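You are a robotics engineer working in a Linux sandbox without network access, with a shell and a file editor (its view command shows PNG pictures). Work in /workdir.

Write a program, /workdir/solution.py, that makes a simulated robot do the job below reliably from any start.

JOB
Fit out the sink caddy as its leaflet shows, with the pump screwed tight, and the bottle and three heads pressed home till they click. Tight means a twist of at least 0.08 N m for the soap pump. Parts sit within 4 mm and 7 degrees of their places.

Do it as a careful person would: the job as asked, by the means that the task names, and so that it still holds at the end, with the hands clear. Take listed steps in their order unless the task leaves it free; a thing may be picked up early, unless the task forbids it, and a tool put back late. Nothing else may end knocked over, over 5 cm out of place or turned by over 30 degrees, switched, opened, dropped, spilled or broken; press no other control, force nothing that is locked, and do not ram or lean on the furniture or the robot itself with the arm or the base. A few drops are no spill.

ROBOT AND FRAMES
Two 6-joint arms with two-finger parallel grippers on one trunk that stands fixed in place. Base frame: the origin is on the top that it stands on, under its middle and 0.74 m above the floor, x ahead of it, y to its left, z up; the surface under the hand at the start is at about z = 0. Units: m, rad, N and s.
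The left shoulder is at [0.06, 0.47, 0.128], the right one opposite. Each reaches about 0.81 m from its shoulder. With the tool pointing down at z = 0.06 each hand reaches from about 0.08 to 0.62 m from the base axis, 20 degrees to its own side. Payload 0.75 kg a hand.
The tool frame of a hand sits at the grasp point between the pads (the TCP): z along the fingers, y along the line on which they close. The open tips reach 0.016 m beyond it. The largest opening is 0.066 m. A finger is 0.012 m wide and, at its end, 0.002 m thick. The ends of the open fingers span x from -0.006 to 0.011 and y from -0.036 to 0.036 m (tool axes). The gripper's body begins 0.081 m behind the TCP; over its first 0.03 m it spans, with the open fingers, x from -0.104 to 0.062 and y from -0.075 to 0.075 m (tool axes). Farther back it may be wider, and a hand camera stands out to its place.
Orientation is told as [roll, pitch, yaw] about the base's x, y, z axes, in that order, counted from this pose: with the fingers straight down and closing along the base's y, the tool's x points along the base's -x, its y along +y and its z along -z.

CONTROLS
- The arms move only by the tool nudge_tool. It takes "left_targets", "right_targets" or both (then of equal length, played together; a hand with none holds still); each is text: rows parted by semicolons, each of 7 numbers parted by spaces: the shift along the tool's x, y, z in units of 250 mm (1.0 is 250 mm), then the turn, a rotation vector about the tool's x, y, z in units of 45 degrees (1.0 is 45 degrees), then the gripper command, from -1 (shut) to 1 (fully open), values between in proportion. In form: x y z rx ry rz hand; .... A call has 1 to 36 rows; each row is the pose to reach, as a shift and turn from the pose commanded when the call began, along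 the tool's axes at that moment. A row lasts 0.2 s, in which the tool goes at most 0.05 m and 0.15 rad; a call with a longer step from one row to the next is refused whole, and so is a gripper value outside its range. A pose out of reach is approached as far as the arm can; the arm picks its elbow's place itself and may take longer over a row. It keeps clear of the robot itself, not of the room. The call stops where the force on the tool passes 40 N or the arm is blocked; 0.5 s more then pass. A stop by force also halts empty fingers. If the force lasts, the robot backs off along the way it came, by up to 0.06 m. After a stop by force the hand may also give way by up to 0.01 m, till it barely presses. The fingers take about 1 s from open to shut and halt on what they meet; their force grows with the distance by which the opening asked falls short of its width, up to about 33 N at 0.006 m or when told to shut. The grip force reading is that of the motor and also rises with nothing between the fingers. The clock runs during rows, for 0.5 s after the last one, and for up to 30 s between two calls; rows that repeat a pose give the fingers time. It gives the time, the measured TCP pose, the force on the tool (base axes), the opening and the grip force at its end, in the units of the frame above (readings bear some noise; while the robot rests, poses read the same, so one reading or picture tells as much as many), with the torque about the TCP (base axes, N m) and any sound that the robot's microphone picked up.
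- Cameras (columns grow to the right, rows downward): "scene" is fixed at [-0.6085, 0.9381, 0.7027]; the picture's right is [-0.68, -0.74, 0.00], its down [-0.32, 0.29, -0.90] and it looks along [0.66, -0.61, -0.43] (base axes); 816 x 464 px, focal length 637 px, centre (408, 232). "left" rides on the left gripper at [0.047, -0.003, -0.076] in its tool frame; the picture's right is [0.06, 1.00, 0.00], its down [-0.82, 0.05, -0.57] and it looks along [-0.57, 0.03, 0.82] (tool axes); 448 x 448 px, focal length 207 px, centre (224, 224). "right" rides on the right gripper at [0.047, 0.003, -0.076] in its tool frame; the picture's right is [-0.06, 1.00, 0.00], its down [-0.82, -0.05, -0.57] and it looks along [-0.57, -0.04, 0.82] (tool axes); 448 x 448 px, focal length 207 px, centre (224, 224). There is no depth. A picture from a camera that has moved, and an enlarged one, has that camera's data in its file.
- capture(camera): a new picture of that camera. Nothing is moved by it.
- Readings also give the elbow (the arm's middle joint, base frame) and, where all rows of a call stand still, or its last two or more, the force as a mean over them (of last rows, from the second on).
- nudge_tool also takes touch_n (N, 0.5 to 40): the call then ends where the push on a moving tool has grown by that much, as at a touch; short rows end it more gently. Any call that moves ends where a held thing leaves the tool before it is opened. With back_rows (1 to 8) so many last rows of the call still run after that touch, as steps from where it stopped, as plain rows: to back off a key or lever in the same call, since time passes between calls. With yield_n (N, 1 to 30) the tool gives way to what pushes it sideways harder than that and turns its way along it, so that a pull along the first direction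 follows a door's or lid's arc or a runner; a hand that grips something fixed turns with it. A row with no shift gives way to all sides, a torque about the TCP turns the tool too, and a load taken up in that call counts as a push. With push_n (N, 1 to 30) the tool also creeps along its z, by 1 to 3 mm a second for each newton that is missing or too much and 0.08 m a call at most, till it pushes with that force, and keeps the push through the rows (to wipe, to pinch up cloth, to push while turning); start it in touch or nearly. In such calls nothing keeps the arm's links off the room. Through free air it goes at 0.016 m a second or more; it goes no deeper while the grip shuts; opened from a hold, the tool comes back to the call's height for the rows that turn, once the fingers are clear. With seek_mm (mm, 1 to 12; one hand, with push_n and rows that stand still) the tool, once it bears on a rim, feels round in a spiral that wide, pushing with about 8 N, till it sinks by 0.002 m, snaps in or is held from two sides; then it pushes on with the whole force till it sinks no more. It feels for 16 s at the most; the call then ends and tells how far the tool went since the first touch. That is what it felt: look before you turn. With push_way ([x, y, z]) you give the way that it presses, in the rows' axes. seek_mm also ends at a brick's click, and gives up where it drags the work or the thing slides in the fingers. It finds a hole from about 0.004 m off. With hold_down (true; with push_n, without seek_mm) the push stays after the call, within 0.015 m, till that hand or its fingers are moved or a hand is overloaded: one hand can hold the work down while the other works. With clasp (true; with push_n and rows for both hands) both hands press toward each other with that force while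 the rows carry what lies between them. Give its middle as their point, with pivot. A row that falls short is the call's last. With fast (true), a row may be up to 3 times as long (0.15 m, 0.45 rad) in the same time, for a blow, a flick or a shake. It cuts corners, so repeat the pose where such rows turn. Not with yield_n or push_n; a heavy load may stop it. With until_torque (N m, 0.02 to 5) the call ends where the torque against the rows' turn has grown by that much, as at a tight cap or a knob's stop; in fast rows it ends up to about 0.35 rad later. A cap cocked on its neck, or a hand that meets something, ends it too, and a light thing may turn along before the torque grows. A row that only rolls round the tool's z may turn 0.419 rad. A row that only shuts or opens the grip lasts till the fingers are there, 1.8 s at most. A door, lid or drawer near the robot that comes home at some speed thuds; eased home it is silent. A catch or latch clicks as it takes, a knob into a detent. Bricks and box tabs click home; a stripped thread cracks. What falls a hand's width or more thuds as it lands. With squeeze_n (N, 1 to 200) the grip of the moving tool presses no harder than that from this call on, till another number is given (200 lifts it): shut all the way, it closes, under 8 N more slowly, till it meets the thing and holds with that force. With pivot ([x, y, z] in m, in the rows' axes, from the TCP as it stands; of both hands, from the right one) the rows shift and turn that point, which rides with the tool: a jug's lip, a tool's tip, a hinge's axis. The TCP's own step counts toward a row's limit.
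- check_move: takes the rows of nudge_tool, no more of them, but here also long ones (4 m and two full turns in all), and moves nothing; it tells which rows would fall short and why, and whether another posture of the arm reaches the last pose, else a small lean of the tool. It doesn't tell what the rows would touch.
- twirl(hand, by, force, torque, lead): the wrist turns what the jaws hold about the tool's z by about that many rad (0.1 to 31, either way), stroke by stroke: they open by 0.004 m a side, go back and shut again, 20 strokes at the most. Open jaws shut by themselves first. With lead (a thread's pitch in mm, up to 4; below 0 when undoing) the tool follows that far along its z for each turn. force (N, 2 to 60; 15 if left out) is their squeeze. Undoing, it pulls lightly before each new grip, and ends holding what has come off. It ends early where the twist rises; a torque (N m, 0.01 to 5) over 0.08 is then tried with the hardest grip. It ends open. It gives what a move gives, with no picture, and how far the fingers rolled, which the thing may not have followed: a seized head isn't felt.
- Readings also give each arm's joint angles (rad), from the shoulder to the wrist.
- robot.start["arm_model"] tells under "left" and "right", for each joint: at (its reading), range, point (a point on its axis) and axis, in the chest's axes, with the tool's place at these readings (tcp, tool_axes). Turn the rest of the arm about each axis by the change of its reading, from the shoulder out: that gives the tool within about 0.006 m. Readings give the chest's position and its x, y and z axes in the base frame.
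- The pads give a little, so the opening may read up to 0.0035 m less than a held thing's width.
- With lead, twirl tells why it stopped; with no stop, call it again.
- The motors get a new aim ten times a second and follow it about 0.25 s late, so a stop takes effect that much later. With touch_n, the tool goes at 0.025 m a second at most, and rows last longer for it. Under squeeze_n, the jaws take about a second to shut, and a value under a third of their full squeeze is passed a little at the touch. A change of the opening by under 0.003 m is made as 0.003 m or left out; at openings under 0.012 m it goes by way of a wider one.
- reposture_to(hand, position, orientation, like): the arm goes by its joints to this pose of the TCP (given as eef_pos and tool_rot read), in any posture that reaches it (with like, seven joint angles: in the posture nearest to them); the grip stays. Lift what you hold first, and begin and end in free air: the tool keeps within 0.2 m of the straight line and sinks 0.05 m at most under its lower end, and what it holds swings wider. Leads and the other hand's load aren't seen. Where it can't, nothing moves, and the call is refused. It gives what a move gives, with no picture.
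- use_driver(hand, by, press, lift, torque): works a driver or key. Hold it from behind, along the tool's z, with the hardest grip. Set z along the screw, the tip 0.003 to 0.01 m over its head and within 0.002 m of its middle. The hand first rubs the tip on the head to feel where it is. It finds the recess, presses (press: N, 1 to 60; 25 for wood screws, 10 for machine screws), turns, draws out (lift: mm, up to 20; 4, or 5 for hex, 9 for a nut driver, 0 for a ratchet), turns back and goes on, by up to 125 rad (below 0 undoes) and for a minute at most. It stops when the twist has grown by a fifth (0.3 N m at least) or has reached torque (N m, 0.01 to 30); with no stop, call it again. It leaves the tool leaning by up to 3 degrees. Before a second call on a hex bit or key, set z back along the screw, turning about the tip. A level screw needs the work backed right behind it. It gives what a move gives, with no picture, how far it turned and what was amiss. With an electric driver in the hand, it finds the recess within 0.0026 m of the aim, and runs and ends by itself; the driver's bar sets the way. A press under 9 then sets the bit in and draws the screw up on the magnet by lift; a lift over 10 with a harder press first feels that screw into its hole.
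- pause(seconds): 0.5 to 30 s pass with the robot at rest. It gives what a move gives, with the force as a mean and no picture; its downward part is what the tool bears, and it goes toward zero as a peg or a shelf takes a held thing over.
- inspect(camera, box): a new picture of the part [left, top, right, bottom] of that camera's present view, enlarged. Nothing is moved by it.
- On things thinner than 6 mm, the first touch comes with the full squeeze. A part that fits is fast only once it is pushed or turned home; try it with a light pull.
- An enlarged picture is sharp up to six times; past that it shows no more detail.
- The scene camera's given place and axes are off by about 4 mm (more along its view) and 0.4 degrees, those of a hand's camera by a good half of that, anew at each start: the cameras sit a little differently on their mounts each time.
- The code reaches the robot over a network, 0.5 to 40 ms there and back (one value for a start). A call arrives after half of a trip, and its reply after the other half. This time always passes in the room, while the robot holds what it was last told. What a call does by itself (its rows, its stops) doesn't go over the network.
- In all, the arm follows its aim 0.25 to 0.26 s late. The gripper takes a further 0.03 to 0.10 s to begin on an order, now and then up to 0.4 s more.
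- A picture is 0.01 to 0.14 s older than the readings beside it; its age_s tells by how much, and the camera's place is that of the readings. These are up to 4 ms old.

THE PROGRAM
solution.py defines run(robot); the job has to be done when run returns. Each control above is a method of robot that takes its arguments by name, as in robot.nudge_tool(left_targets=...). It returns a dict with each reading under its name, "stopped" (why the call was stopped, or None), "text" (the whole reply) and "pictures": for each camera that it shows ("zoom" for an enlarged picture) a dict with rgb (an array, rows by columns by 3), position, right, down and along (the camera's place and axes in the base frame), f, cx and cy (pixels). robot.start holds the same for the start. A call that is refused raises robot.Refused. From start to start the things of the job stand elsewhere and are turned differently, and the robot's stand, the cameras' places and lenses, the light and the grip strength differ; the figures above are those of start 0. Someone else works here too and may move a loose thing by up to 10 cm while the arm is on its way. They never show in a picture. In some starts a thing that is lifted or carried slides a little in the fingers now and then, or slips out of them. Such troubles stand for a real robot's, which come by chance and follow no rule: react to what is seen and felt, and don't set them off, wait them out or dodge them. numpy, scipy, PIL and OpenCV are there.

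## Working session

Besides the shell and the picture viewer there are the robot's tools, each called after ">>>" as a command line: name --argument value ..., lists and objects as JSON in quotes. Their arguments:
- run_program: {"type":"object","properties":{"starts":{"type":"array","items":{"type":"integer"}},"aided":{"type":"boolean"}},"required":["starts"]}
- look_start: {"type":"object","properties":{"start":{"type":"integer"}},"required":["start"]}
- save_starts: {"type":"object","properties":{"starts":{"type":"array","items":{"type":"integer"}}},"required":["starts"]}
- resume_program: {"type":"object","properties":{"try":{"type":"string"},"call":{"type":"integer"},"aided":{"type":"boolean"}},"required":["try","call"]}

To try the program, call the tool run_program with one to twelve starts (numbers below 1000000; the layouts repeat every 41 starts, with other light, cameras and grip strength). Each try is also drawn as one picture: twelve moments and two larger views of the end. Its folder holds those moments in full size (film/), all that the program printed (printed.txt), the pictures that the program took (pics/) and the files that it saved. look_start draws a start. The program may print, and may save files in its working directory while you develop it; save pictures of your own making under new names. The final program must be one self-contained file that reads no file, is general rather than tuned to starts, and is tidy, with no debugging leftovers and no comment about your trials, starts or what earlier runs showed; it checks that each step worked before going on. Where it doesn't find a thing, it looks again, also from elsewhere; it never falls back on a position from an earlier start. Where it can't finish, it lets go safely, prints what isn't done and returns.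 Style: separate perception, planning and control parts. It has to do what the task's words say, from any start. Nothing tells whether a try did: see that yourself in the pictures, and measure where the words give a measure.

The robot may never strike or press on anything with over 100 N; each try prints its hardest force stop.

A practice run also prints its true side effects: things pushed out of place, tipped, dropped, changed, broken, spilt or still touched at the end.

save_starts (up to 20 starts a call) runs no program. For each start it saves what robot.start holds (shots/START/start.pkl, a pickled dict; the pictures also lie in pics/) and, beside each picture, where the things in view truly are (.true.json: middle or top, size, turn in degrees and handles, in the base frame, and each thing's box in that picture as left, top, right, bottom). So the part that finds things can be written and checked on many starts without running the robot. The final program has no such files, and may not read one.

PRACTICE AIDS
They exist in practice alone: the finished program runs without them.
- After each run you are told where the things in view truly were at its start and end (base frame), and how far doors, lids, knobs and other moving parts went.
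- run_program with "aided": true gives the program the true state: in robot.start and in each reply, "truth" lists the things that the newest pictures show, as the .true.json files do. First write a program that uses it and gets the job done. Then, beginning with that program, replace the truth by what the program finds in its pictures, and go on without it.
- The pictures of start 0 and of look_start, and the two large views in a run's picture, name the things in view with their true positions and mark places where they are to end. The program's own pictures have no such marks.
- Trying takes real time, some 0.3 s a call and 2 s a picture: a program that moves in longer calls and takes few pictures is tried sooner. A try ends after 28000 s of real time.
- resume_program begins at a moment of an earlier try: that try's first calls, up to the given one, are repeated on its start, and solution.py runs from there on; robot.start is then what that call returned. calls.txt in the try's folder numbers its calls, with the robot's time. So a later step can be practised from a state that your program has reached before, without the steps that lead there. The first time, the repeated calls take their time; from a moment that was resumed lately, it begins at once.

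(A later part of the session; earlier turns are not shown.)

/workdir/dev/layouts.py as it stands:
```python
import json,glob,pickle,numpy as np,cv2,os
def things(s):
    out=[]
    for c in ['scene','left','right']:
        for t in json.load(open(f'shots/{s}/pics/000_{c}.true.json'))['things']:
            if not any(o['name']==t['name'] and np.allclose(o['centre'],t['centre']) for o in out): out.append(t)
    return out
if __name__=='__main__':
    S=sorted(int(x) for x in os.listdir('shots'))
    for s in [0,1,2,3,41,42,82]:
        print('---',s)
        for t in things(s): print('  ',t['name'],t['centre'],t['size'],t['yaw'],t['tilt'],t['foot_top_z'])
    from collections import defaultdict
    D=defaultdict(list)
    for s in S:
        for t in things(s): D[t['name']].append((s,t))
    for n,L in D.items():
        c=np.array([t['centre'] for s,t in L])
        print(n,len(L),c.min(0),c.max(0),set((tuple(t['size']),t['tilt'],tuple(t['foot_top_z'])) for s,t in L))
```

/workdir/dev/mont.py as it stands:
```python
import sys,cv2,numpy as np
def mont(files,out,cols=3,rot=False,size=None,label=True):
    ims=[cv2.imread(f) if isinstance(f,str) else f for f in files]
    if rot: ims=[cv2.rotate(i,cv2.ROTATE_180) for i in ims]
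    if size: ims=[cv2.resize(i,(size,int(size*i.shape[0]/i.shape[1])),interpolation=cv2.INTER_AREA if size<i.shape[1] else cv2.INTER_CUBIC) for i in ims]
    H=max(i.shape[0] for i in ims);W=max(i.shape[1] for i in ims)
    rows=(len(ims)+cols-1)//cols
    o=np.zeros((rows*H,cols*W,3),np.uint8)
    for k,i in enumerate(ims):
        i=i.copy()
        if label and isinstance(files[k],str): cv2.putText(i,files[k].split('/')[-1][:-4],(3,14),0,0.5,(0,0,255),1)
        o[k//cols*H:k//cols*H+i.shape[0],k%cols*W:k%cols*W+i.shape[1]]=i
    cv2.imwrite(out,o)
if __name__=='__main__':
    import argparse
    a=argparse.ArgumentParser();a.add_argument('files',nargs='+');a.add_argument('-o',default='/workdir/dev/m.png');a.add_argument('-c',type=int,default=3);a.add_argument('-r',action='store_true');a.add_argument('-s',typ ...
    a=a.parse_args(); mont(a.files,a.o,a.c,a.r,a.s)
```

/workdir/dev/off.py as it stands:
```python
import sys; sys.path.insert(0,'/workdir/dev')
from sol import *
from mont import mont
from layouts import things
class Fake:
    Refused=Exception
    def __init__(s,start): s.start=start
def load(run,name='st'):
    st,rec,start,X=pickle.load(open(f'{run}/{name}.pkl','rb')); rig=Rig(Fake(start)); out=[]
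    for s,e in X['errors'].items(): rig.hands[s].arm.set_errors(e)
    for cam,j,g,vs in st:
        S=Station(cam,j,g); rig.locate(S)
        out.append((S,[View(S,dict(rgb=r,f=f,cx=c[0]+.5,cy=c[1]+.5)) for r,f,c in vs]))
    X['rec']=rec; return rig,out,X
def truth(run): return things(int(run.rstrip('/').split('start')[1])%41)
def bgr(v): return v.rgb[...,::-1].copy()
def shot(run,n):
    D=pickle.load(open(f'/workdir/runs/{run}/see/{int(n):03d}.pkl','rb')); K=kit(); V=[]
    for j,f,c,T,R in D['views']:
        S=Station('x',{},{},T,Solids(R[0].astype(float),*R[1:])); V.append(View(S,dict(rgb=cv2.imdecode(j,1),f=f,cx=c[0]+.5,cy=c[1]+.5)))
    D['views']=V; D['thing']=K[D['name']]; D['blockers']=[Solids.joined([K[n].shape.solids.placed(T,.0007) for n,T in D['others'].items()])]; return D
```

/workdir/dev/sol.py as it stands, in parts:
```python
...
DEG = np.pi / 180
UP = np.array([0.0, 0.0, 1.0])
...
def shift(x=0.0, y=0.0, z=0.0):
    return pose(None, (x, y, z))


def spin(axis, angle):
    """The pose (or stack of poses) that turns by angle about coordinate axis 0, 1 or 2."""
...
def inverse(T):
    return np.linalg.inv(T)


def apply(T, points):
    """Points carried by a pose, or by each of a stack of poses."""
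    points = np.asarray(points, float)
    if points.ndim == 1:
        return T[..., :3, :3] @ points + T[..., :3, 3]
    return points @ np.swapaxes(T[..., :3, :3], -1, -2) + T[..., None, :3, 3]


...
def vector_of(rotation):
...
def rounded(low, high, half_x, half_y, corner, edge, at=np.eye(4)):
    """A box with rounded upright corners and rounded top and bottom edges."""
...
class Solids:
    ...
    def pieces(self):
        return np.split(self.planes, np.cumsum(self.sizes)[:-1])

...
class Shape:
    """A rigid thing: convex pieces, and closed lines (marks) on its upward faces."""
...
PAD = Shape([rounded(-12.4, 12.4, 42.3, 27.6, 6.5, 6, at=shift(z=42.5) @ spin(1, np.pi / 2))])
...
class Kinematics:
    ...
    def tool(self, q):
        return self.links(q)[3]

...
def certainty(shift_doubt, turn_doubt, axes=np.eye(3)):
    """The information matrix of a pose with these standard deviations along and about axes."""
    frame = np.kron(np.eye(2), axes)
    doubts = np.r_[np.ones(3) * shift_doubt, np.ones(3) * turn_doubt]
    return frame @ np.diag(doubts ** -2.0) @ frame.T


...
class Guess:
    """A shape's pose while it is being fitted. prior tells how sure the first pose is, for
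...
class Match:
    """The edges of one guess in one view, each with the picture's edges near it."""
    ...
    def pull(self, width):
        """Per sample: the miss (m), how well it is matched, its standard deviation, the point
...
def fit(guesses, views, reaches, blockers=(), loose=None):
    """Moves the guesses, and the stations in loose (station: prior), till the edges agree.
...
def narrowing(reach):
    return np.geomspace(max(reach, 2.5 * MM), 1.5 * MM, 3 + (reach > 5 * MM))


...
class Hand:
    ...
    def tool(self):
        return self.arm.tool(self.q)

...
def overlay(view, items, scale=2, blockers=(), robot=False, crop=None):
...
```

View /workdir/dev/m.png

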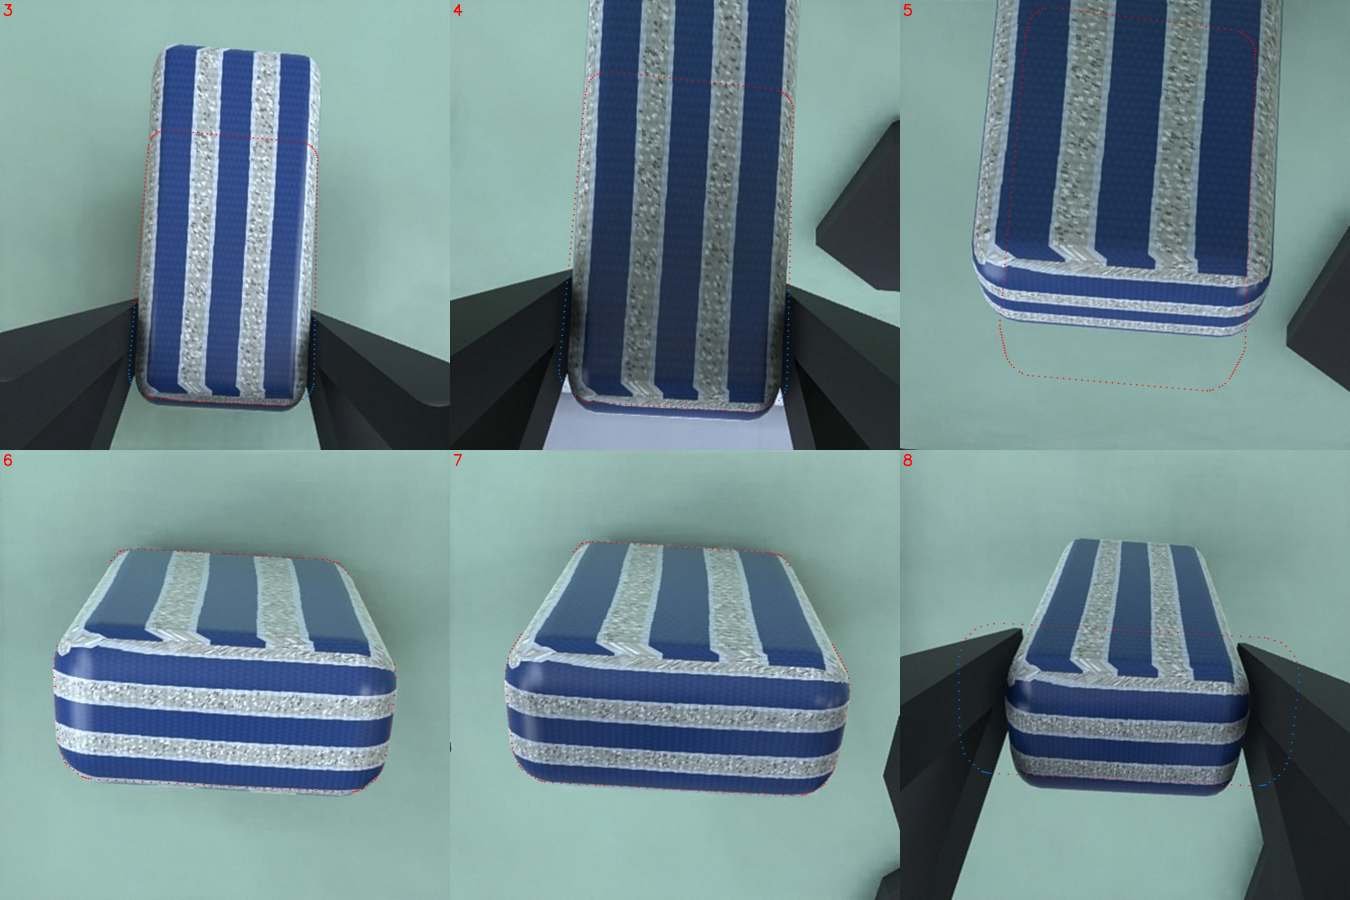

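```bash
cd /workdir && cat dev/see.py; cat dev/src/30_vision.py | sed -n 1,199p
```

```text
from off import *
# usage: see.py RUN 12 13c ... [-f first pose] ; writes dev/m.png
a=sys.argv[1:]; run=glob.glob('/workdir/runs/%03d_start*%s'%(int(a[0].split('_')[0]),a[0].split('_')[1] if '_' in a[0] else ''))
run=[r for r in run if '_' not in a[0] or r.endswith('start'+a[0].split('_')[1])][0].split('/')[-1]; ims=[]; first='-f' in a
for x in a[1:]:
    if x[0]=='-': continue
    n=int(x.rstrip('abcd')); k='abcd'.index(x[-1]) if x[-1] in 'abcd' else 0
    if os.path.exists(f'/workdir/runs/{run}/see/{n:03d}.jpg'): ims.append(cv2.imread(f'/workdir/runs/{run}/see/{n:03d}.jpg')); continue
    D=shot(run,n); im=overlay(D['views'][k],[(D['thing'].shape,D['first' if first else 'pose'])],2,D['blockers']); cv2.putText(im,x,(5,30),0,1,(0,0,255),2); ims.append(im)
mont(ims,'/workdir/dev/m.png',min(len(ims),3 if len(ims)>4 else 2),size=450 if len(ims)>4 else 560)


# ======================================================================================
# Perception: pictures, edges and the fitting of shapes
# ======================================================================================

@dataclass(eq=False)
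class Station:
    """A camera standing still, with the state of the robot at that time."""
    camera: str
    joints: dict
    gaps: dict
    pose: np.ndarray = None
    robot: Solids = None


class View:
    """One picture, plain or enlarged, from a station."""

    def __init__(self, station, picture):
        self.station = station
        self.rgb = np.ascontiguousarray(picture["rgb"][..., :3])
        self.focal = picture["f"]
        self.centre = np.array([picture["cx"], picture["cy"]]) - 0.5
        self.size = np.array(self.rgb.shape[1::-1])

    @property
    def eye(self):
        return self.station.pose[:3, 3]

    def project(self, points, camera=None):
        """Pixel places and depths of points in the base frame."""
        camera = self.station.pose if camera is None else camera
        local = (points - camera[:3, 3]) @ camera[:3, :3]
        depth = np.maximum(local[..., 2], 1e-4)
        return self.centre + self.focal * local[..., :2] / depth[..., None], depth

    def rays(self, pixels):
        local = np.c_[(pixels - self.centre) / self.focal, np.ones(len(pixels))]
        return local @ self.station.pose[:3, :3].T

    def holds(self, pixels, border=3):
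        return np.all((pixels >= border) & (pixels <= self.size - 1 - border), axis=-1)

    def shows(self, points, blockers=()):
        """Which points are in the picture and hidden neither by the robot nor by the blockers."""
        seen = self.holds(self.project(points)[0])
        for solids in (self.station.robot, *blockers):
            seen[seen] = ~solids.hide(points[seen], self.eye)
        return seen

    def pixel_size(self, point):
        return self.project(point)[1] / self.focal

    def contrast(self, blur):
        """Brightness and two colour differences, smoothed."""
        mix = np.array([[0.3, 0.45, 0.25], [0.9, -0.9, 0], [-0.35, -0.35, 0.7]], np.float32)
        return cv2.GaussianBlur(cv2.transform(self.rgb.astype(np.float32), mix), (0, 0), blur)


def lookup(image, pixels, border=cv2.BORDER_CONSTANT):
    """The image's values at pixel places of any array shape."""
    places = pixels.astype(np.float32).reshape(-1, pixels.shape[-2], 2)
    values = [cv2.remap(image, places[i:i + 30000], None, cv2.INTER_LINEAR, borderMode=border)
              for i in range(0, len(places), 30000)]
    return np.concatenate(values).reshape(pixels.shape[:-1] + image.shape[2:])


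def edges_near(view, pixels, normals, reach):
    """Up to three edges across each pixel within reach (px): their offsets and merits."""
    step = np.maximum(0.5, reach / 14)
    typical = float(np.median(step))
    stride = max(1.0, typical)
    across = np.arange(-16, 17) * step[:, None]
    sideways = normals[:, None, ::-1] * [-1, 1] * (np.arange(-2, 3) * stride)[:, None]
    places = pixels[:, None, None] + sideways[:, :, None] + (across[..., None] * normals[:, None])[:, None]
    patch = lookup(view.contrast(max(0.7, 0.7 * typical)), places, cv2.BORDER_REPLICATE)
    profile = patch.mean(1)
    slope = length(profile[:, 2:] - profile[:, :-2]) / (2 * step[:, None])
    skew = length(patch[:, 3:].mean(1) - patch[:, :2].mean(1))[:, 1:-1] / (3 * stride)
    before, here, after = slope[:, :-2], slope[:, 1:-1], slope[:, 2:]
    strength = np.where((here > before) & (here >= after), (here - 1.5 * skew[:, 1:-1]) * stride, 0)
    best = np.argsort(-strength, 1)[:, :3]
    before, here, after, strength = (np.take_along_axis(a, best, 1) for a in (before, here, after, strength))
    peak = 0.5 * (before - after) / np.minimum(before - 2 * here + after, -1e-6)
    strength = np.maximum(strength - 0.8, 0)
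    merit = strength / (0.5 * strength + 0.5 * strength[:, :1] + 2.0)
    return (best - 14 + np.clip(peak, -0.5, 0.5)) * step[:, None], merit


def certainty(shift_doubt, turn_doubt, axes=np.eye(3)):
    """The information matrix of a pose with these standard deviations along and about axes."""
    frame = np.kron(np.eye(2), axes)
    doubts = np.r_[np.ones(3) * shift_doubt, np.ones(3) * turn_doubt]
    return frame @ np.diag(doubts ** -2.0) @ frame.T


def on_table(shift_doubt, turn_doubt):
    return certainty((shift_doubt, shift_doubt, 0.02 * MM), (1e-4, 1e-4, turn_doubt))


@dataclass(eq=False)
class Guess:
    """A shape's pose while it is being fitted. prior tells how sure the first pose is, for
    shifts of the pivot (own frame) and turns about it. Fitting fills in the rest."""
    shape: Shape
    pose: np.ndarray
    prior: np.ndarray
    pivot: np.ndarray = None
    support: float = 0.0
    seen: float = 0.0
    doubt: np.ndarray = None

    def __post_init__(self):
        self.pivot = self.shape.centre if self.pivot is None else np.asarray(self.pivot, float)
        self.first = self.frame  #DEV

    @property
    def frame(self):
        return self.pose @ shift(*self.pivot)

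    def spread(self, point):
        """The largest standard deviation of a point (own frame) in any direction."""
        lever = np.c_[np.eye(3), np.cross(np.eye(3), self.pose[:3, :3] @ (point - self.pivot)).T]
        return np.sqrt(np.linalg.eigvalsh(lever @ self.doubt @ lever.T)[-1])


class Match:
    """The edges of one guess in one view, each with the picture's edges near it."""

    def __init__(self, guess, view, blockers, reach):
        self.guess, self.view = guess, view
        self.spacing = max(2 * MM, 3 * view.pixel_size(guess.frame[:3, 3]), guess.shape.radius / 45)
        points, ways = guess.shape.outline(guess.pose, view.eye, self.spacing)
        seen = view.shows(apply(guess.pose, points), blockers)
        self.points, ways = points[seen], ways[seen]
        if len(self.points):
            self.pixels, depth = view.project(apply(guess.pose, self.points))
            ahead = view.project(apply(guess.pose, self.points + 1e-4 * ways))[0]
            self.normals = unit(ahead - self.pixels)[:, ::-1] * [-1, 1]
            self.scale = depth / view.focal
            self.offsets, self.merits = edges_near(view, self.pixels, self.normals, reach / self.scale)

    def pull(self, width):
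        """Per sample: the miss (m), how well it is matched, its standard deviation, the point
        and the direction in which moving the point changes the miss."""
        camera = self.view.station.pose
        points = apply(self.guess.pose, self.points)
        pixels = self.view.project(points)[0]
        misses = (self.offsets - np.sum((pixels - self.pixels) * self.normals, 1)[:, None]) \
            * self.scale[:, None]
        noise = np.hypot(0.45 * self.scale, 0.25 * MM)
        weights = self.merits * np.exp(-0.5 * (misses / np.maximum(width, 1.2 * noise)[:, None]) ** 2)
        total = weights.sum(1)
        depthwise = -np.sum(self.normals * (pixels - self.view.centre), 1) / self.view.focal
        return (np.sum(weights * misses, 1) / (total + 1e-9), total / (total + 0.12),
                np.maximum(noise, width), points, np.c_[self.normals, depthwise] @ camera[:3, :3].T)


def fit(guesses, views, reaches, blockers=(), loose=None):
    """Moves the guesses, and the stations in loose (station: prior), till the edges agree.
    Each of the reaches is one round with edges sought that far. Returns, per loose station,
    the information that the pictures gave about it."""
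    loose = loose or {}
    slots = {item: slice(6 * i, 6 * i + 6) for i, item in enumerate([*guesses, *loose])}
    priors = {**{g: g.prior for g in guesses}, **loose}
    frame = lambda item: item.pose if item in loose else item.frame
    origins = {item: frame(item) for item in slots}
    for reach in reaches:
        solids = {g: g.shape.solids.placed(g.pose, 0.7 * MM) for g in guesses}
        matches = [Match(g, view, [*blockers, *(solids[o] for o in guesses if o is not g)], reach)
                   for g in guesses for view in views]
        matches = [m for m in matches if len(m.points)]
        for width in reach * np.array([0.5, 0.4, 0.3, 0.25, 0.2]):
            evidence, push = np.zeros((6 * len(slots),) * 2), np.zeros(6 * len(slots))
            for match in matches:
                miss, matched, noise, points, ways = match.pull(width)
                J = np.zeros((len(miss), len(push)))
                for item, sign in ((match.guess, 1), (match.view.station, -1)):
                    if item in slots:
                        J[:, slots[item]] = sign * np.c_[ways, np.cross(points - frame(item)[:3, 3], ways)]
                weighted = J.T * (0.3 * matched / noise ** 2)
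                evidence += weighted @ J
                push += weighted @ miss
            total = evidence.copy()
            for item, slot in slots.items():
                total[slot, slot] += priors[item]
                push[slot] -= priors[item] @ twist_between(origins[item], frame(item))
            step = np.linalg.solve(total, push)
            for item, slot in slots.items():
                moved = nudged(frame(item), step[slot])
                item.pose = moved if item in loose else moved @ shift(*-item.pivot)
    doubt = np.linalg.inv(total)
    for g in guesses:
        marks = [(m.pull(0.5 * MM)[1], m.spacing) for m in matches if m.guess is g]
        g.seen = sum(len(a) * spacing for a, spacing in marks)
        g.support = sum(np.sum(a > 0.5) * spacing for a, spacing in marks) / max(g.seen, 1e-9)
        g.doubt = doubt[slots[g], slots[g]]
    return {station: evidence[slots[station], slots[station]] for station in loose}
```

```bash
cd /workdir && sed -n 100,297p dev/src/00_head.py
```

```text
    return shift(z=height) @ T


def length(v):
    return np.sqrt(np.sum(np.square(v), axis=-1))


def unit(v):
    return v / np.maximum(length(v), 1e-12)[..., None]


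def angle_between(a, b):
    return np.arccos(np.clip(np.sum(unit(a) * unit(b), axis=-1), -1, 1))


DOWNWARD = spin(1, np.pi)


def ring(z, half_x, half_y=None, radius=None, count=48):
    """Corner points of a level rounded rectangle; a circle if only half_x is given."""
    half_y = half_x if half_y is None else half_y
    radius = min(half_x, half_y) if radius is None else radius
    angle = (np.arange(count) + 0.5) * 2 * np.pi / count
    c, s = np.cos(angle), np.sin(angle)
    reach = radius / np.cos(np.pi / max(count, 24))
    return np.c_[np.sign(c) * (half_x - radius) + reach * c,
                 np.sign(s) * (half_y - radius) + reach * s, np.full(count, z)]


def loft(*rings, at=np.eye(4)):
    """A convex piece through rings (the arguments of ring), as a function of the fineness."""
    return lambda count: apply(at, np.vstack([ring(*r, count=count) for r in rings]))


def rounded(low, high, half_x, half_y, corner, edge, at=np.eye(4)):
    """A box with rounded upright corners and rounded top and bottom edges."""
    rings = []
    for angle in np.arange(4) * 30 * DEG:
        inset, rise = edge * (1 - np.sin(angle)), edge * (1 - np.cos(angle))
        size = (half_x - inset, half_y - inset, max(corner - inset, 0.05))
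        rings += [(low + rise, *size), (high - rise, *size)]
    return loft(*rings, at=at)


def corners(*points):
    """A convex piece given by its corner points."""
    return lambda count: np.array(points, float)


def box(x, y, z):
    return corners(*itertools.product(x, y, z))


class Solids:
    """Convex pieces, each as the planes that bound it and a ball around it."""

    def __init__(self, planes, sizes, centres, radii):
        self.planes, self.sizes, self.centres, self.radii = planes, sizes, centres, radii

    @classmethod
    def around(cls, clouds):
        planes = [np.unique(ConvexHull(c).equations.round(6) + 0.0, axis=0) for c in clouds]
        centres = np.array([(c.min(0) + c.max(0)) / 2 for c in clouds])
        radii = np.array([length(c - m).max() for c, m in zip(clouds, centres)])
        return cls(np.vstack(planes), np.array([len(p) for p in planes]), centres, radii)

    @classmethod
    def joined(cls, groups):
        names = ("planes", "sizes", "centres", "radii")
        return cls(*(np.concatenate([getattr(g, name) for g in groups]) for name in names))

    def placed(self, T, grow=0.0):
        planes = self.planes @ inverse(T) - [0, 0, 0, grow]
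        return Solids(planes, self.sizes, apply(T, self.centres), self.radii + max(2 * grow, 0))

    def pieces(self):
        return np.split(self.planes, np.cumsum(self.sizes)[:-1])

    def distance(self, points):
        """A lower bound of each point's distance from each piece; negative inside."""
        side = points @ self.planes[:, :3].T + self.planes[:, 3]
        return np.maximum.reduceat(side, np.cumsum(self.sizes) - self.sizes, axis=-1)

    def hide(self, points, eye):
        """Which of the points cannot be seen from eye."""
        hidden = np.zeros(len(points), bool)
        rays = points - eye
        to_centre = self.centres - eye
        along = np.clip(rays @ to_centre.T / np.sum(rays * rays, 1)[:, None], 0, 1)
        near = np.sum(to_centre ** 2, 1) - along * (2 * rays @ to_centre.T) \
            + along ** 2 * np.sum(rays * rays, 1)[:, None] < self.radii ** 2
        ends = np.cumsum(self.sizes)
        for k in np.flatnonzero(near.any(0)):
            rows = np.flatnonzero(near[:, k] & ~hidden)
            planes = self.planes[ends[k] - self.sizes[k]:ends[k]]
            at_point = points[rows] @ planes[:, :3].T + planes[:, 3]
            at_eye = planes[:, :3] @ eye + planes[:, 3]
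            if at_eye.max() < 0:
                continue
            cross = at_point / (at_point - at_eye + 1e-12)
            enter = np.where(at_point > 0, np.where(at_eye > 0, 2.0, cross), 0.0).max(1)
            leave = np.where((at_point <= 0) & (at_eye > 0), cross, 1.0).min(1)
            hidden[rows] = enter < leave
        return hidden


class Shape:
    """A rigid thing: convex pieces, and closed lines (marks) on its upward faces."""

    def __init__(self, pieces, marks=()):
        self.pieces, self.marks = pieces, marks

    @cached_property
    def clouds(self):
        return [piece(16) * MM for piece in self.pieces]

    @cached_property
    def solids(self):
        return Solids.around(self.clouds)

    @cached_property
    def points(self):
        return np.vstack(self.clouds)

    @cached_property
    def centre(self):
        return (self.points.min(0) + self.points.max(0)) / 2

    @cached_property
    def radius(self):
        return length(self.points - self.centre).max()

    def skin(self, spacing):
        """Points about this far apart all over the surface, and the normals there."""
        points, normals = [], []
        for cloud in self.clouds:
            hull = ConvexHull(cloud)
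            for triangle, plane in zip(cloud[hull.simplices], hull.equations):
                steps = int(length(triangle - np.roll(triangle, 1, 0)).max() / spacing * 1.5) + 1
                i, j = np.triu_indices(steps + 1)
                points.append(np.c_[i, j - i, steps - j] / steps @ triangle)
                normals.append(np.tile(plane[:3], (len(i), 1)))
        points, normals = np.vstack(points), np.vstack(normals)
        outside = self.solids.distance(points + 0.3 * MM * normals).min(1) > 0
        points, normals = points[outside], normals[outside]
        order = np.argsort(-length(points - self.centre))
        keep = order[np.unique(np.round(points[order] / spacing), axis=0, return_index=True)[1]]
        return points[keep], normals[keep]

    @cached_property
    def edges(self):
        """Samples on all edges: point, direction, the normals of both faces, sharpness and the
        spacing up to which the sample is used. Any leading part is an even choice."""
        fine = [piece(48) * MM for piece in self.pieces]
        solids = Solids.around(fine)
        lines = []
        for k, cloud in enumerate(fine):
            hull = ConvexHull(cloud)
            normals = hull.equations[:, :3]
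            face, corner = np.nonzero(hull.neighbors > np.arange(len(normals))[:, None])
            other = hull.neighbors[face, corner]
            bend = angle_between(normals[face], normals[other])
            ends = [cloud[hull.simplices[face, (corner + i) % 3]] for i in (1, 2)]
            lines.append(np.c_[ends[0], ends[1], normals[face], normals[other], bend > 40 * DEG,
                               np.full(len(bend), k)][bend > DEG])
        for mark in self.marks:
            rest = np.tile([0, 0, 1, 0, 0, 1, 1, -1], (len(mark), 1))
            lines.append(np.c_[mark * MM, np.roll(mark, -1, 0) * MM, rest])
        lines = np.vstack(lines)
        span = length(lines[:, 3:6] - lines[:, :3])
        counts = np.ceil(span / (1.5 * MM)).astype(int)
        index = np.repeat(np.arange(len(lines)), counts)
        share = np.concatenate([(np.arange(n) + 0.5) / n for n in counts])
        lines = lines[index]
        run = lines[:, 3:6] - lines[:, :3]
        points = lines[:, :3] + share[:, None] * run
        buried = (solids.distance(points) < 0.05 * MM) & (np.arange(len(fine)) != lines[:, 13:])
        spacing = (span / counts)[index] / ((np.arange(len(index)) * 0.618034 + 0.3) % 1 + 1e-6)
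        order = np.argsort(-spacing)
        order = order[~buried.any(1)[order] | (lines[order, 13] < 0)]
        return (points[order], unit(run[order]), lines[order, 6:9], lines[order, 9:12],
                lines[order, 12] > 0, spacing[order])

    @cached_property
    def core(self):
        return self.solids.placed(np.eye(4), -0.25 * MM)

    def outline(self, T, eye, spacing):
        """Points and directions (own frame) of the edges that show from eye when it stands at T."""
        eye = apply(inverse(T), eye)
        count = np.searchsorted(-self.edges[5], -spacing)
        points, ways, first, second, sharp, _ = (a[:count] for a in self.edges)
        sight = eye - points
        front, back = np.sum(first * sight, 1) > 0, np.sum(second * sight, 1) > 0
        keep = np.flatnonzero((front != back) | (sharp & front))
        keep = keep[np.abs(np.sum(unit(sight[keep]) * ways[keep], 1)) < 0.93]
        keep = keep[~self.core.hide(points[keep], eye)]
        return points[keep], ways[keep]
```

```bash
cd /workdir && cat dev/off.py | head -70; cat > dev/t40.py <<'E'
from off import *
ims=[]
for n in (3,8):
    D=shot('036_start0',n); v=D['views'][0]; tool=D['tools'][0]
    S=pickle.load(open('/workdir/runs/036_start0/cp_%d.pkl'%{3:721,8:806}[n],'rb'))
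    hold=S['hands']['left'][6][1][0]; gap=S['hands']['left'][2]; print(gap, hold.round(3))
    for w in (27.6, gap*500):
        sh=Shape([rounded(-12.4, 12.4, 42.3, w, 6.5, 6, at=shift(z=42.5) @ spin(1, np.pi / 2))])
        ims.append(overlay(v,[(sh,tool@inverse(hold))],2))
mont(ims,'/workdir/dev/m.png',2,size=560)
E
rm -f dev/m.png; python3 dev/t40.py
```

```text
import sys; sys.path.insert(0,'/workdir/dev')
from sol import *
from mont import mont
from layouts import things
class Fake:
    Refused=Exception
    def __init__(s,start): s.start=start
def load(run,name='st'):
    st,rec,start,X=pickle.load(open(f'{run}/{name}.pkl','rb')); rig=Rig(Fake(start)); out=[]
    for s,e in X['errors'].items(): rig.hands[s].arm.set_errors(e)
    for cam,j,g,vs in st:
        S=Station(cam,j,g); rig.locate(S)
        out.append((S,[View(S,dict(rgb=r,f=f,cx=c[0]+.5,cy=c[1]+.5)) for r,f,c in vs]))
    X['rec']=rec; return rig,out,X
def truth(run): return things(int(run.rstrip('/').split('start')[1])%41)
def bgr(v): return v.rgb[...,::-1].copy()
def shot(run,n):
    D=pickle.load(open(f'/workdir/runs/{run}/see/{int(n):03d}.pkl','rb')); K=kit(); V=[]
    for j,f,c,T,R in D['views']:
        S=Station('x',{},{},T,Solids(R[0].astype(float),*R[1:])); V.append(View(S,dict(rgb=cv2.imdecode(j,1),f=f,cx=c[0]+.5,cy=c[1]+.5)))
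    D['views']=V; D['thing']=K[D['name']]; D['blockers']=[Solids.joined([K[n].shape.solids.placed(T,.0007) for n,T in D['others'].items()])]; return D
0.0407 [[-0.59  0.    0.81 -0.01]
 [ 0.    1.    0.    0.  ]
 [-0.81  0.   -0.59  0.07]
 [ 0.    0.    0.    1.  ]]
0.04 [[-1.    0.    0.   -0.  ]
 [ 0.    1.    0.    0.  ]
 [-0.    0.   -1.    0.08]
 [ 0.    0.    0.    1.  ]]
```

View /workdir/dev/m.png

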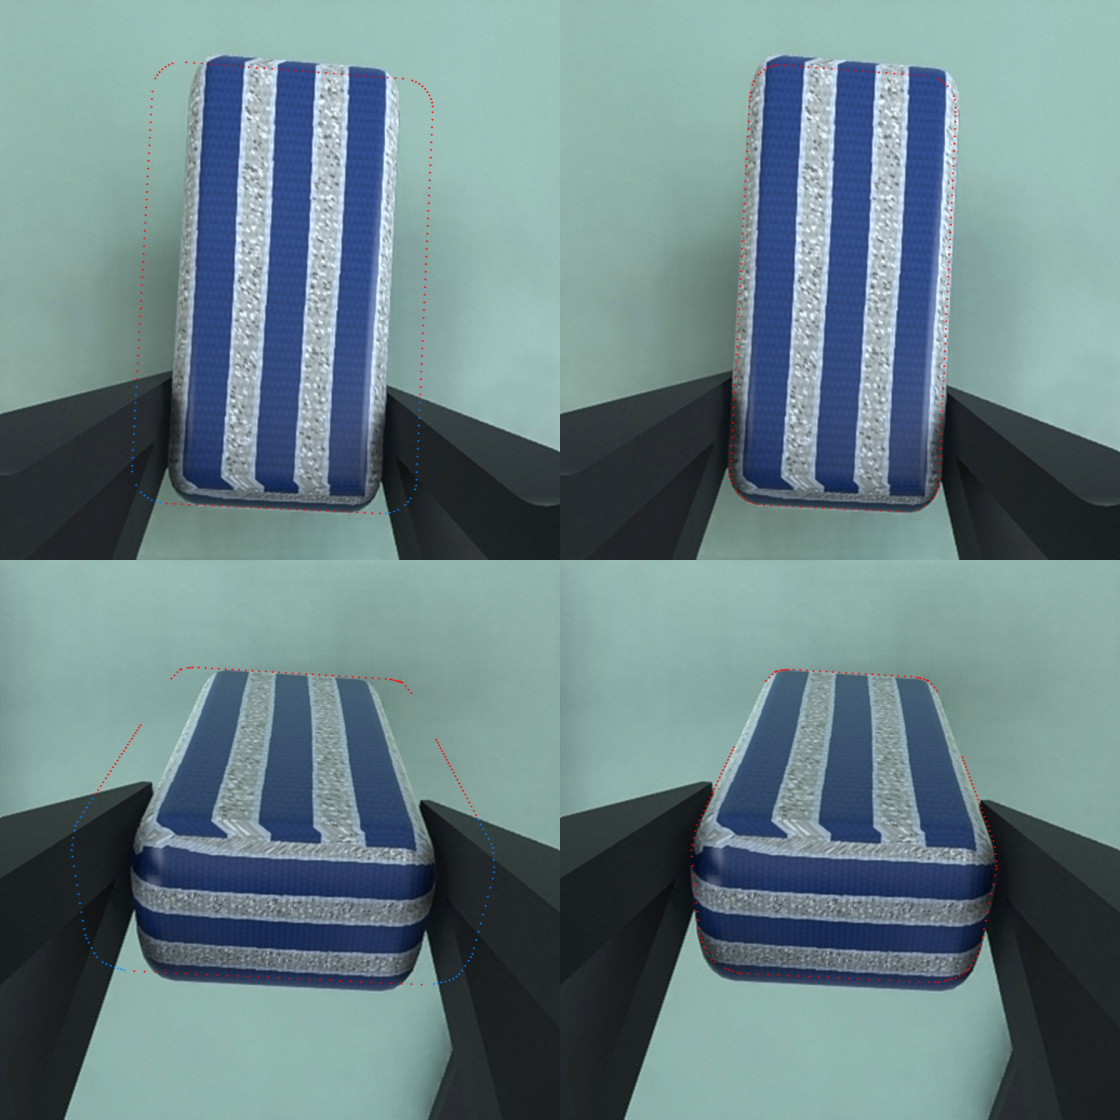

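```bash
cd /workdir && cat > dev/t40.py <<'E'
from off import *
for n in (3,4,8):
    D=shot('036_start0',n); v=D['views'][0]; tool=D['tools'][0]
    S=pickle.load(open('/workdir/runs/036_start0/cp_%d.pkl'%{3:721,4:721,8:806}[n],'rb'))
    hold=S['hands']['left'][6][1][0]; gap=S['hands']['left'][2]
    for dw in (0,.001,.002):
      for bx,bz in ((1,1),(1.04,1),(1.04,1.02),(1.04,1.04),(1.08,1.04),(1.08,1.0)):
        sc=np.array([bx,(gap+dw)/.0552,bz]); c=np.array([0,0,42.5])
        sh=Shape([lambda count: (PAD.pieces[0](count)-c)*sc+c])
        g=Guess(sh,tool@inverse(hold),certainty((.002,.0005,.002),(1.5*DEG,4*DEG,1.5*DEG),tool[:3,:3]),apply(hold,.01*UP))
        fit([g],[v],narrowing(.006)); d=inverse(tool@inverse(hold))@g.pose
        m=Match(g,v,[],.002); miss,w=m.pull(.0005)[:2]
        print(n,dw,bx,bz,'%.2f'%g.support,'rms %.2f'%(1e3*np.sqrt((miss**2*w).sum()/w.sum())),(d[:3,3]*1e3).round(1),(vector_of(d[:3,:3])/DEG).round(1))
E
python3 dev/t40.py
```

```text
3 0 1 1 0.95 rms 0.25 [-0.6 -0.  -1.6] [-0.8  2.4 -0.6]
3 0 1.04 1 0.99 rms 0.17 [ 0.4  0.3 -1.4] [ 0.2 -1.6  0.2]
3 0 1.04 1.02 0.97 rms 0.24 [ 1.9  1.2 -2.5] [ 0.1  1.6 -0.5]
3 0 1.04 1.04 0.99 rms 0.25 [ 3.9  1.8 -3.2] [ 0.6 -0.1  0. ]
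3 0 1.08 1.04 0.98 rms 0.26 [ 4.3  1.7 -3.2] [ 0.5 -0.4 -0.1]
3 0 1.08 1.0 0.97 rms 0.24 [ 0.2  0.2 -1.6] [-0.6  2.5 -0.7]
3 0.001 1 1 0.98 rms 0.21 [ 0.1  0.4 -1.7] [0.3 0.4 0.5]
3 0.001 1.04 1 0.98 rms 0.21 [ 0.5  0.3 -1.6] [0.3 0.3 0.2]
3 0.001 1.04 1.02 0.98 rms 0.15 [ 2.1  0.4 -2.2] [ 0.3 -1.2  0.3]
3 0.001 1.04 1.04 0.98 rms 0.20 [ 4.   0.5 -2.9] [ 0.4 -2.9  0.2]
3 0.001 1.08 1.04 0.99 rms 0.19 [ 4.4  0.5 -2.9] [ 0.4 -2.8  0.2]
3 0.001 1.08 1.0 0.99 rms 0.22 [ 0.8  0.4 -1.6] [0.3 0.4 0.1]
3 0.002 1 1 0.95 rms 0.30 [ 1.   0.4 -1.7] [0.3 1.4 0.8]
3 0.002 1.04 1 0.98 rms 0.35 [ 0.5  0.5 -1.7] [0.4 2.3 0.4]
3 0.002 1.04 1.02 0.99 rms 0.22 [ 2.2  0.3 -2.4] [ 0.2  0.6 -0.2]
3 0.002 1.04 1.04 0.99 rms 0.17 [ 3.9  0.3 -3. ] [ 0.3 -1.1 -0. ]
3 0.002 1.08 1.04 0.98 rms 0.16 [ 4.3  0.4 -3.1] [ 0.3 -1.   0.3]
3 0.002 1.08 1.0 0.98 rms 0.35 [ 0.9  0.4 -1.8] [0.3 2.2 0.5]
4 0 1 1 0.98 rms 0.27 [11.7  1.6  0.6] [ 1.6 -7.6 -0. ]
4 0 1.04 1 0.98 rms 0.26 [11.2  1.   0.5] [ 1.  -7.  -0.3]
4 0 1.04 1.02 0.99 rms 0.26 [12.9  1.9 -0.2] [ 1.9 -8.3  0.4]
4 0 1.04 1.04 0.99 rms 0.27 [ 9.3  1.2 -1.2] [ 1.2 -4.9  0. ]
4 0 1.08 1.04 0.99 rms 0.26 [ 9.7  0.3 -1.2] [ 0.1 -5.1  0.1]
4 0 1.08 1.0 0.98 rms 0.27 [10.6  1.1  0.5] [ 1.1 -5.9  0.1]
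4 0.001 1 1 0.85 rms 0.31 [15.2  1.8  0.9] [ 1.7 -9.7  0.5]
4 0.001 1.04 1 0.91 rms 0.30 [15.7  1.9  0.9] [ 1.8 -9.8  1. ]
4 0.001 1.04 1.02 0.94 rms 0.25 [14.   1.3 -0.1] [ 1.2 -8.  -0.3]
4 0.001 1.04 1.04 0.95 rms 0.23 [ 9.7  0.5 -1. ] [ 0.4 -3.4 -0.2]
4 0.001 1.08 1.04 0.98 rms 0.29 [13.   1.1 -1.1] [ 1.  -6.6  0.1]
4 0.001 1.08 1.0 0.96 rms 0.26 [13.8  1.4  0.6] [ 1.3 -7.5  0.6]
4 0.002 1 1 0.88 rms 0.32 [18.3  1.3  1.1] [  1.1 -11.3   0.8]
4 0.002 1.04 1 0.88 rms 0.30 [18.3  1.6  1.1] [  1.4 -10.7   0.6]
4 0.002 1.04 1.02 0.94 rms 0.27 [14.4  1.  -0.2] [ 1.  -6.5  0.1]
4 0.002 1.04 1.04 0.98 rms 0.27 [13.7 -0.1 -1. ] [-0.2 -5.8 -0.7]
4 0.002 1.08 1.04 0.98 rms 0.24 [13.6  0.5 -1. ] [ 0.4 -5.2 -0.3]
4 0.002 1.08 1.0 0.96 rms 0.24 [12.8  0.3  0.7] [ 0.2 -4.7 -0.3]
8 0 1 1 0.98 rms 0.17 [ 0.2 -0.1  0.1] [-0.   0.9 -0.5]
8 0 1.04 1 0.96 rms 0.18 [ 0.9 -0.1 -0.5] [-0.1  0.4 -0.4]
8 0 1.04 1.02 0.97 rms 0.17 [ 1.3 -0.1 -1.1] [-0.   0.  -0.3]
8 0 1.04 1.04 0.98 rms 0.19 [ 1.7 -0.1 -1.9] [-0.  -0.3 -0.3]
8 0 1.08 1.04 0.99 rms 0.21 [ 2.3 -0.2 -2.6] [-0.1 -0.6 -0.3]
8 0 1.08 1.0 0.99 rms 0.21 [ 1.6 -0.  -1.1] [ 0.   0.  -0.3]
8 0.001 1 1 0.95 rms 0.21 [ 0.5 -0.1 -1.4] [-0.1  1.7 -0.5]
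8 0.001 1.04 1 0.99 rms 0.20 [ 1.2  0.  -1.9] [ 0.   1.2 -0.2]
8 0.001 1.04 1.02 0.99 rms 0.18 [ 1.5  0.  -2.6] [ 0.   0.8 -0.4]
8 0.001 1.04 1.04 0.97 rms 0.17 [ 1.9 -0.2 -3.3] [-0.1  0.4 -0.3]
8 0.001 1.08 1.04 0.99 rms 0.20 [ 2.6 -0.  -3.9] [-0.   0.  -0.3]
8 0.001 1.08 1.0 0.96 rms 0.21 [ 1.9 -0.1 -2.5] [-0.   0.7 -0.4]
8 0.002 1 1 0.97 rms 0.24 [ 0.9 -0.1 -3.2] [-0.   2.6 -0.2]
8 0.002 1.04 1 0.98 rms 0.24 [ 1.5  0.2 -3.7] [ 0.2  2.1 -0. ]
8 0.002 1.04 1.02 0.96 rms 0.21 [ 1.7  0.1 -4.3] [ 0.1  1.7 -0.2]
8 0.002 1.04 1.04 0.99 rms 0.20 [ 2.2 -0.2 -4.9] [-0.1  1.2 -0.5]
8 0.002 1.08 1.04 0.99 rms 0.19 [ 3.  -0.  -5.5] [-0.   0.7 -0.4]
8 0.002 1.08 1.0 0.97 rms 0.22 [ 2.2  0.1 -4.2] [ 0.1  1.5 -0.1]
```

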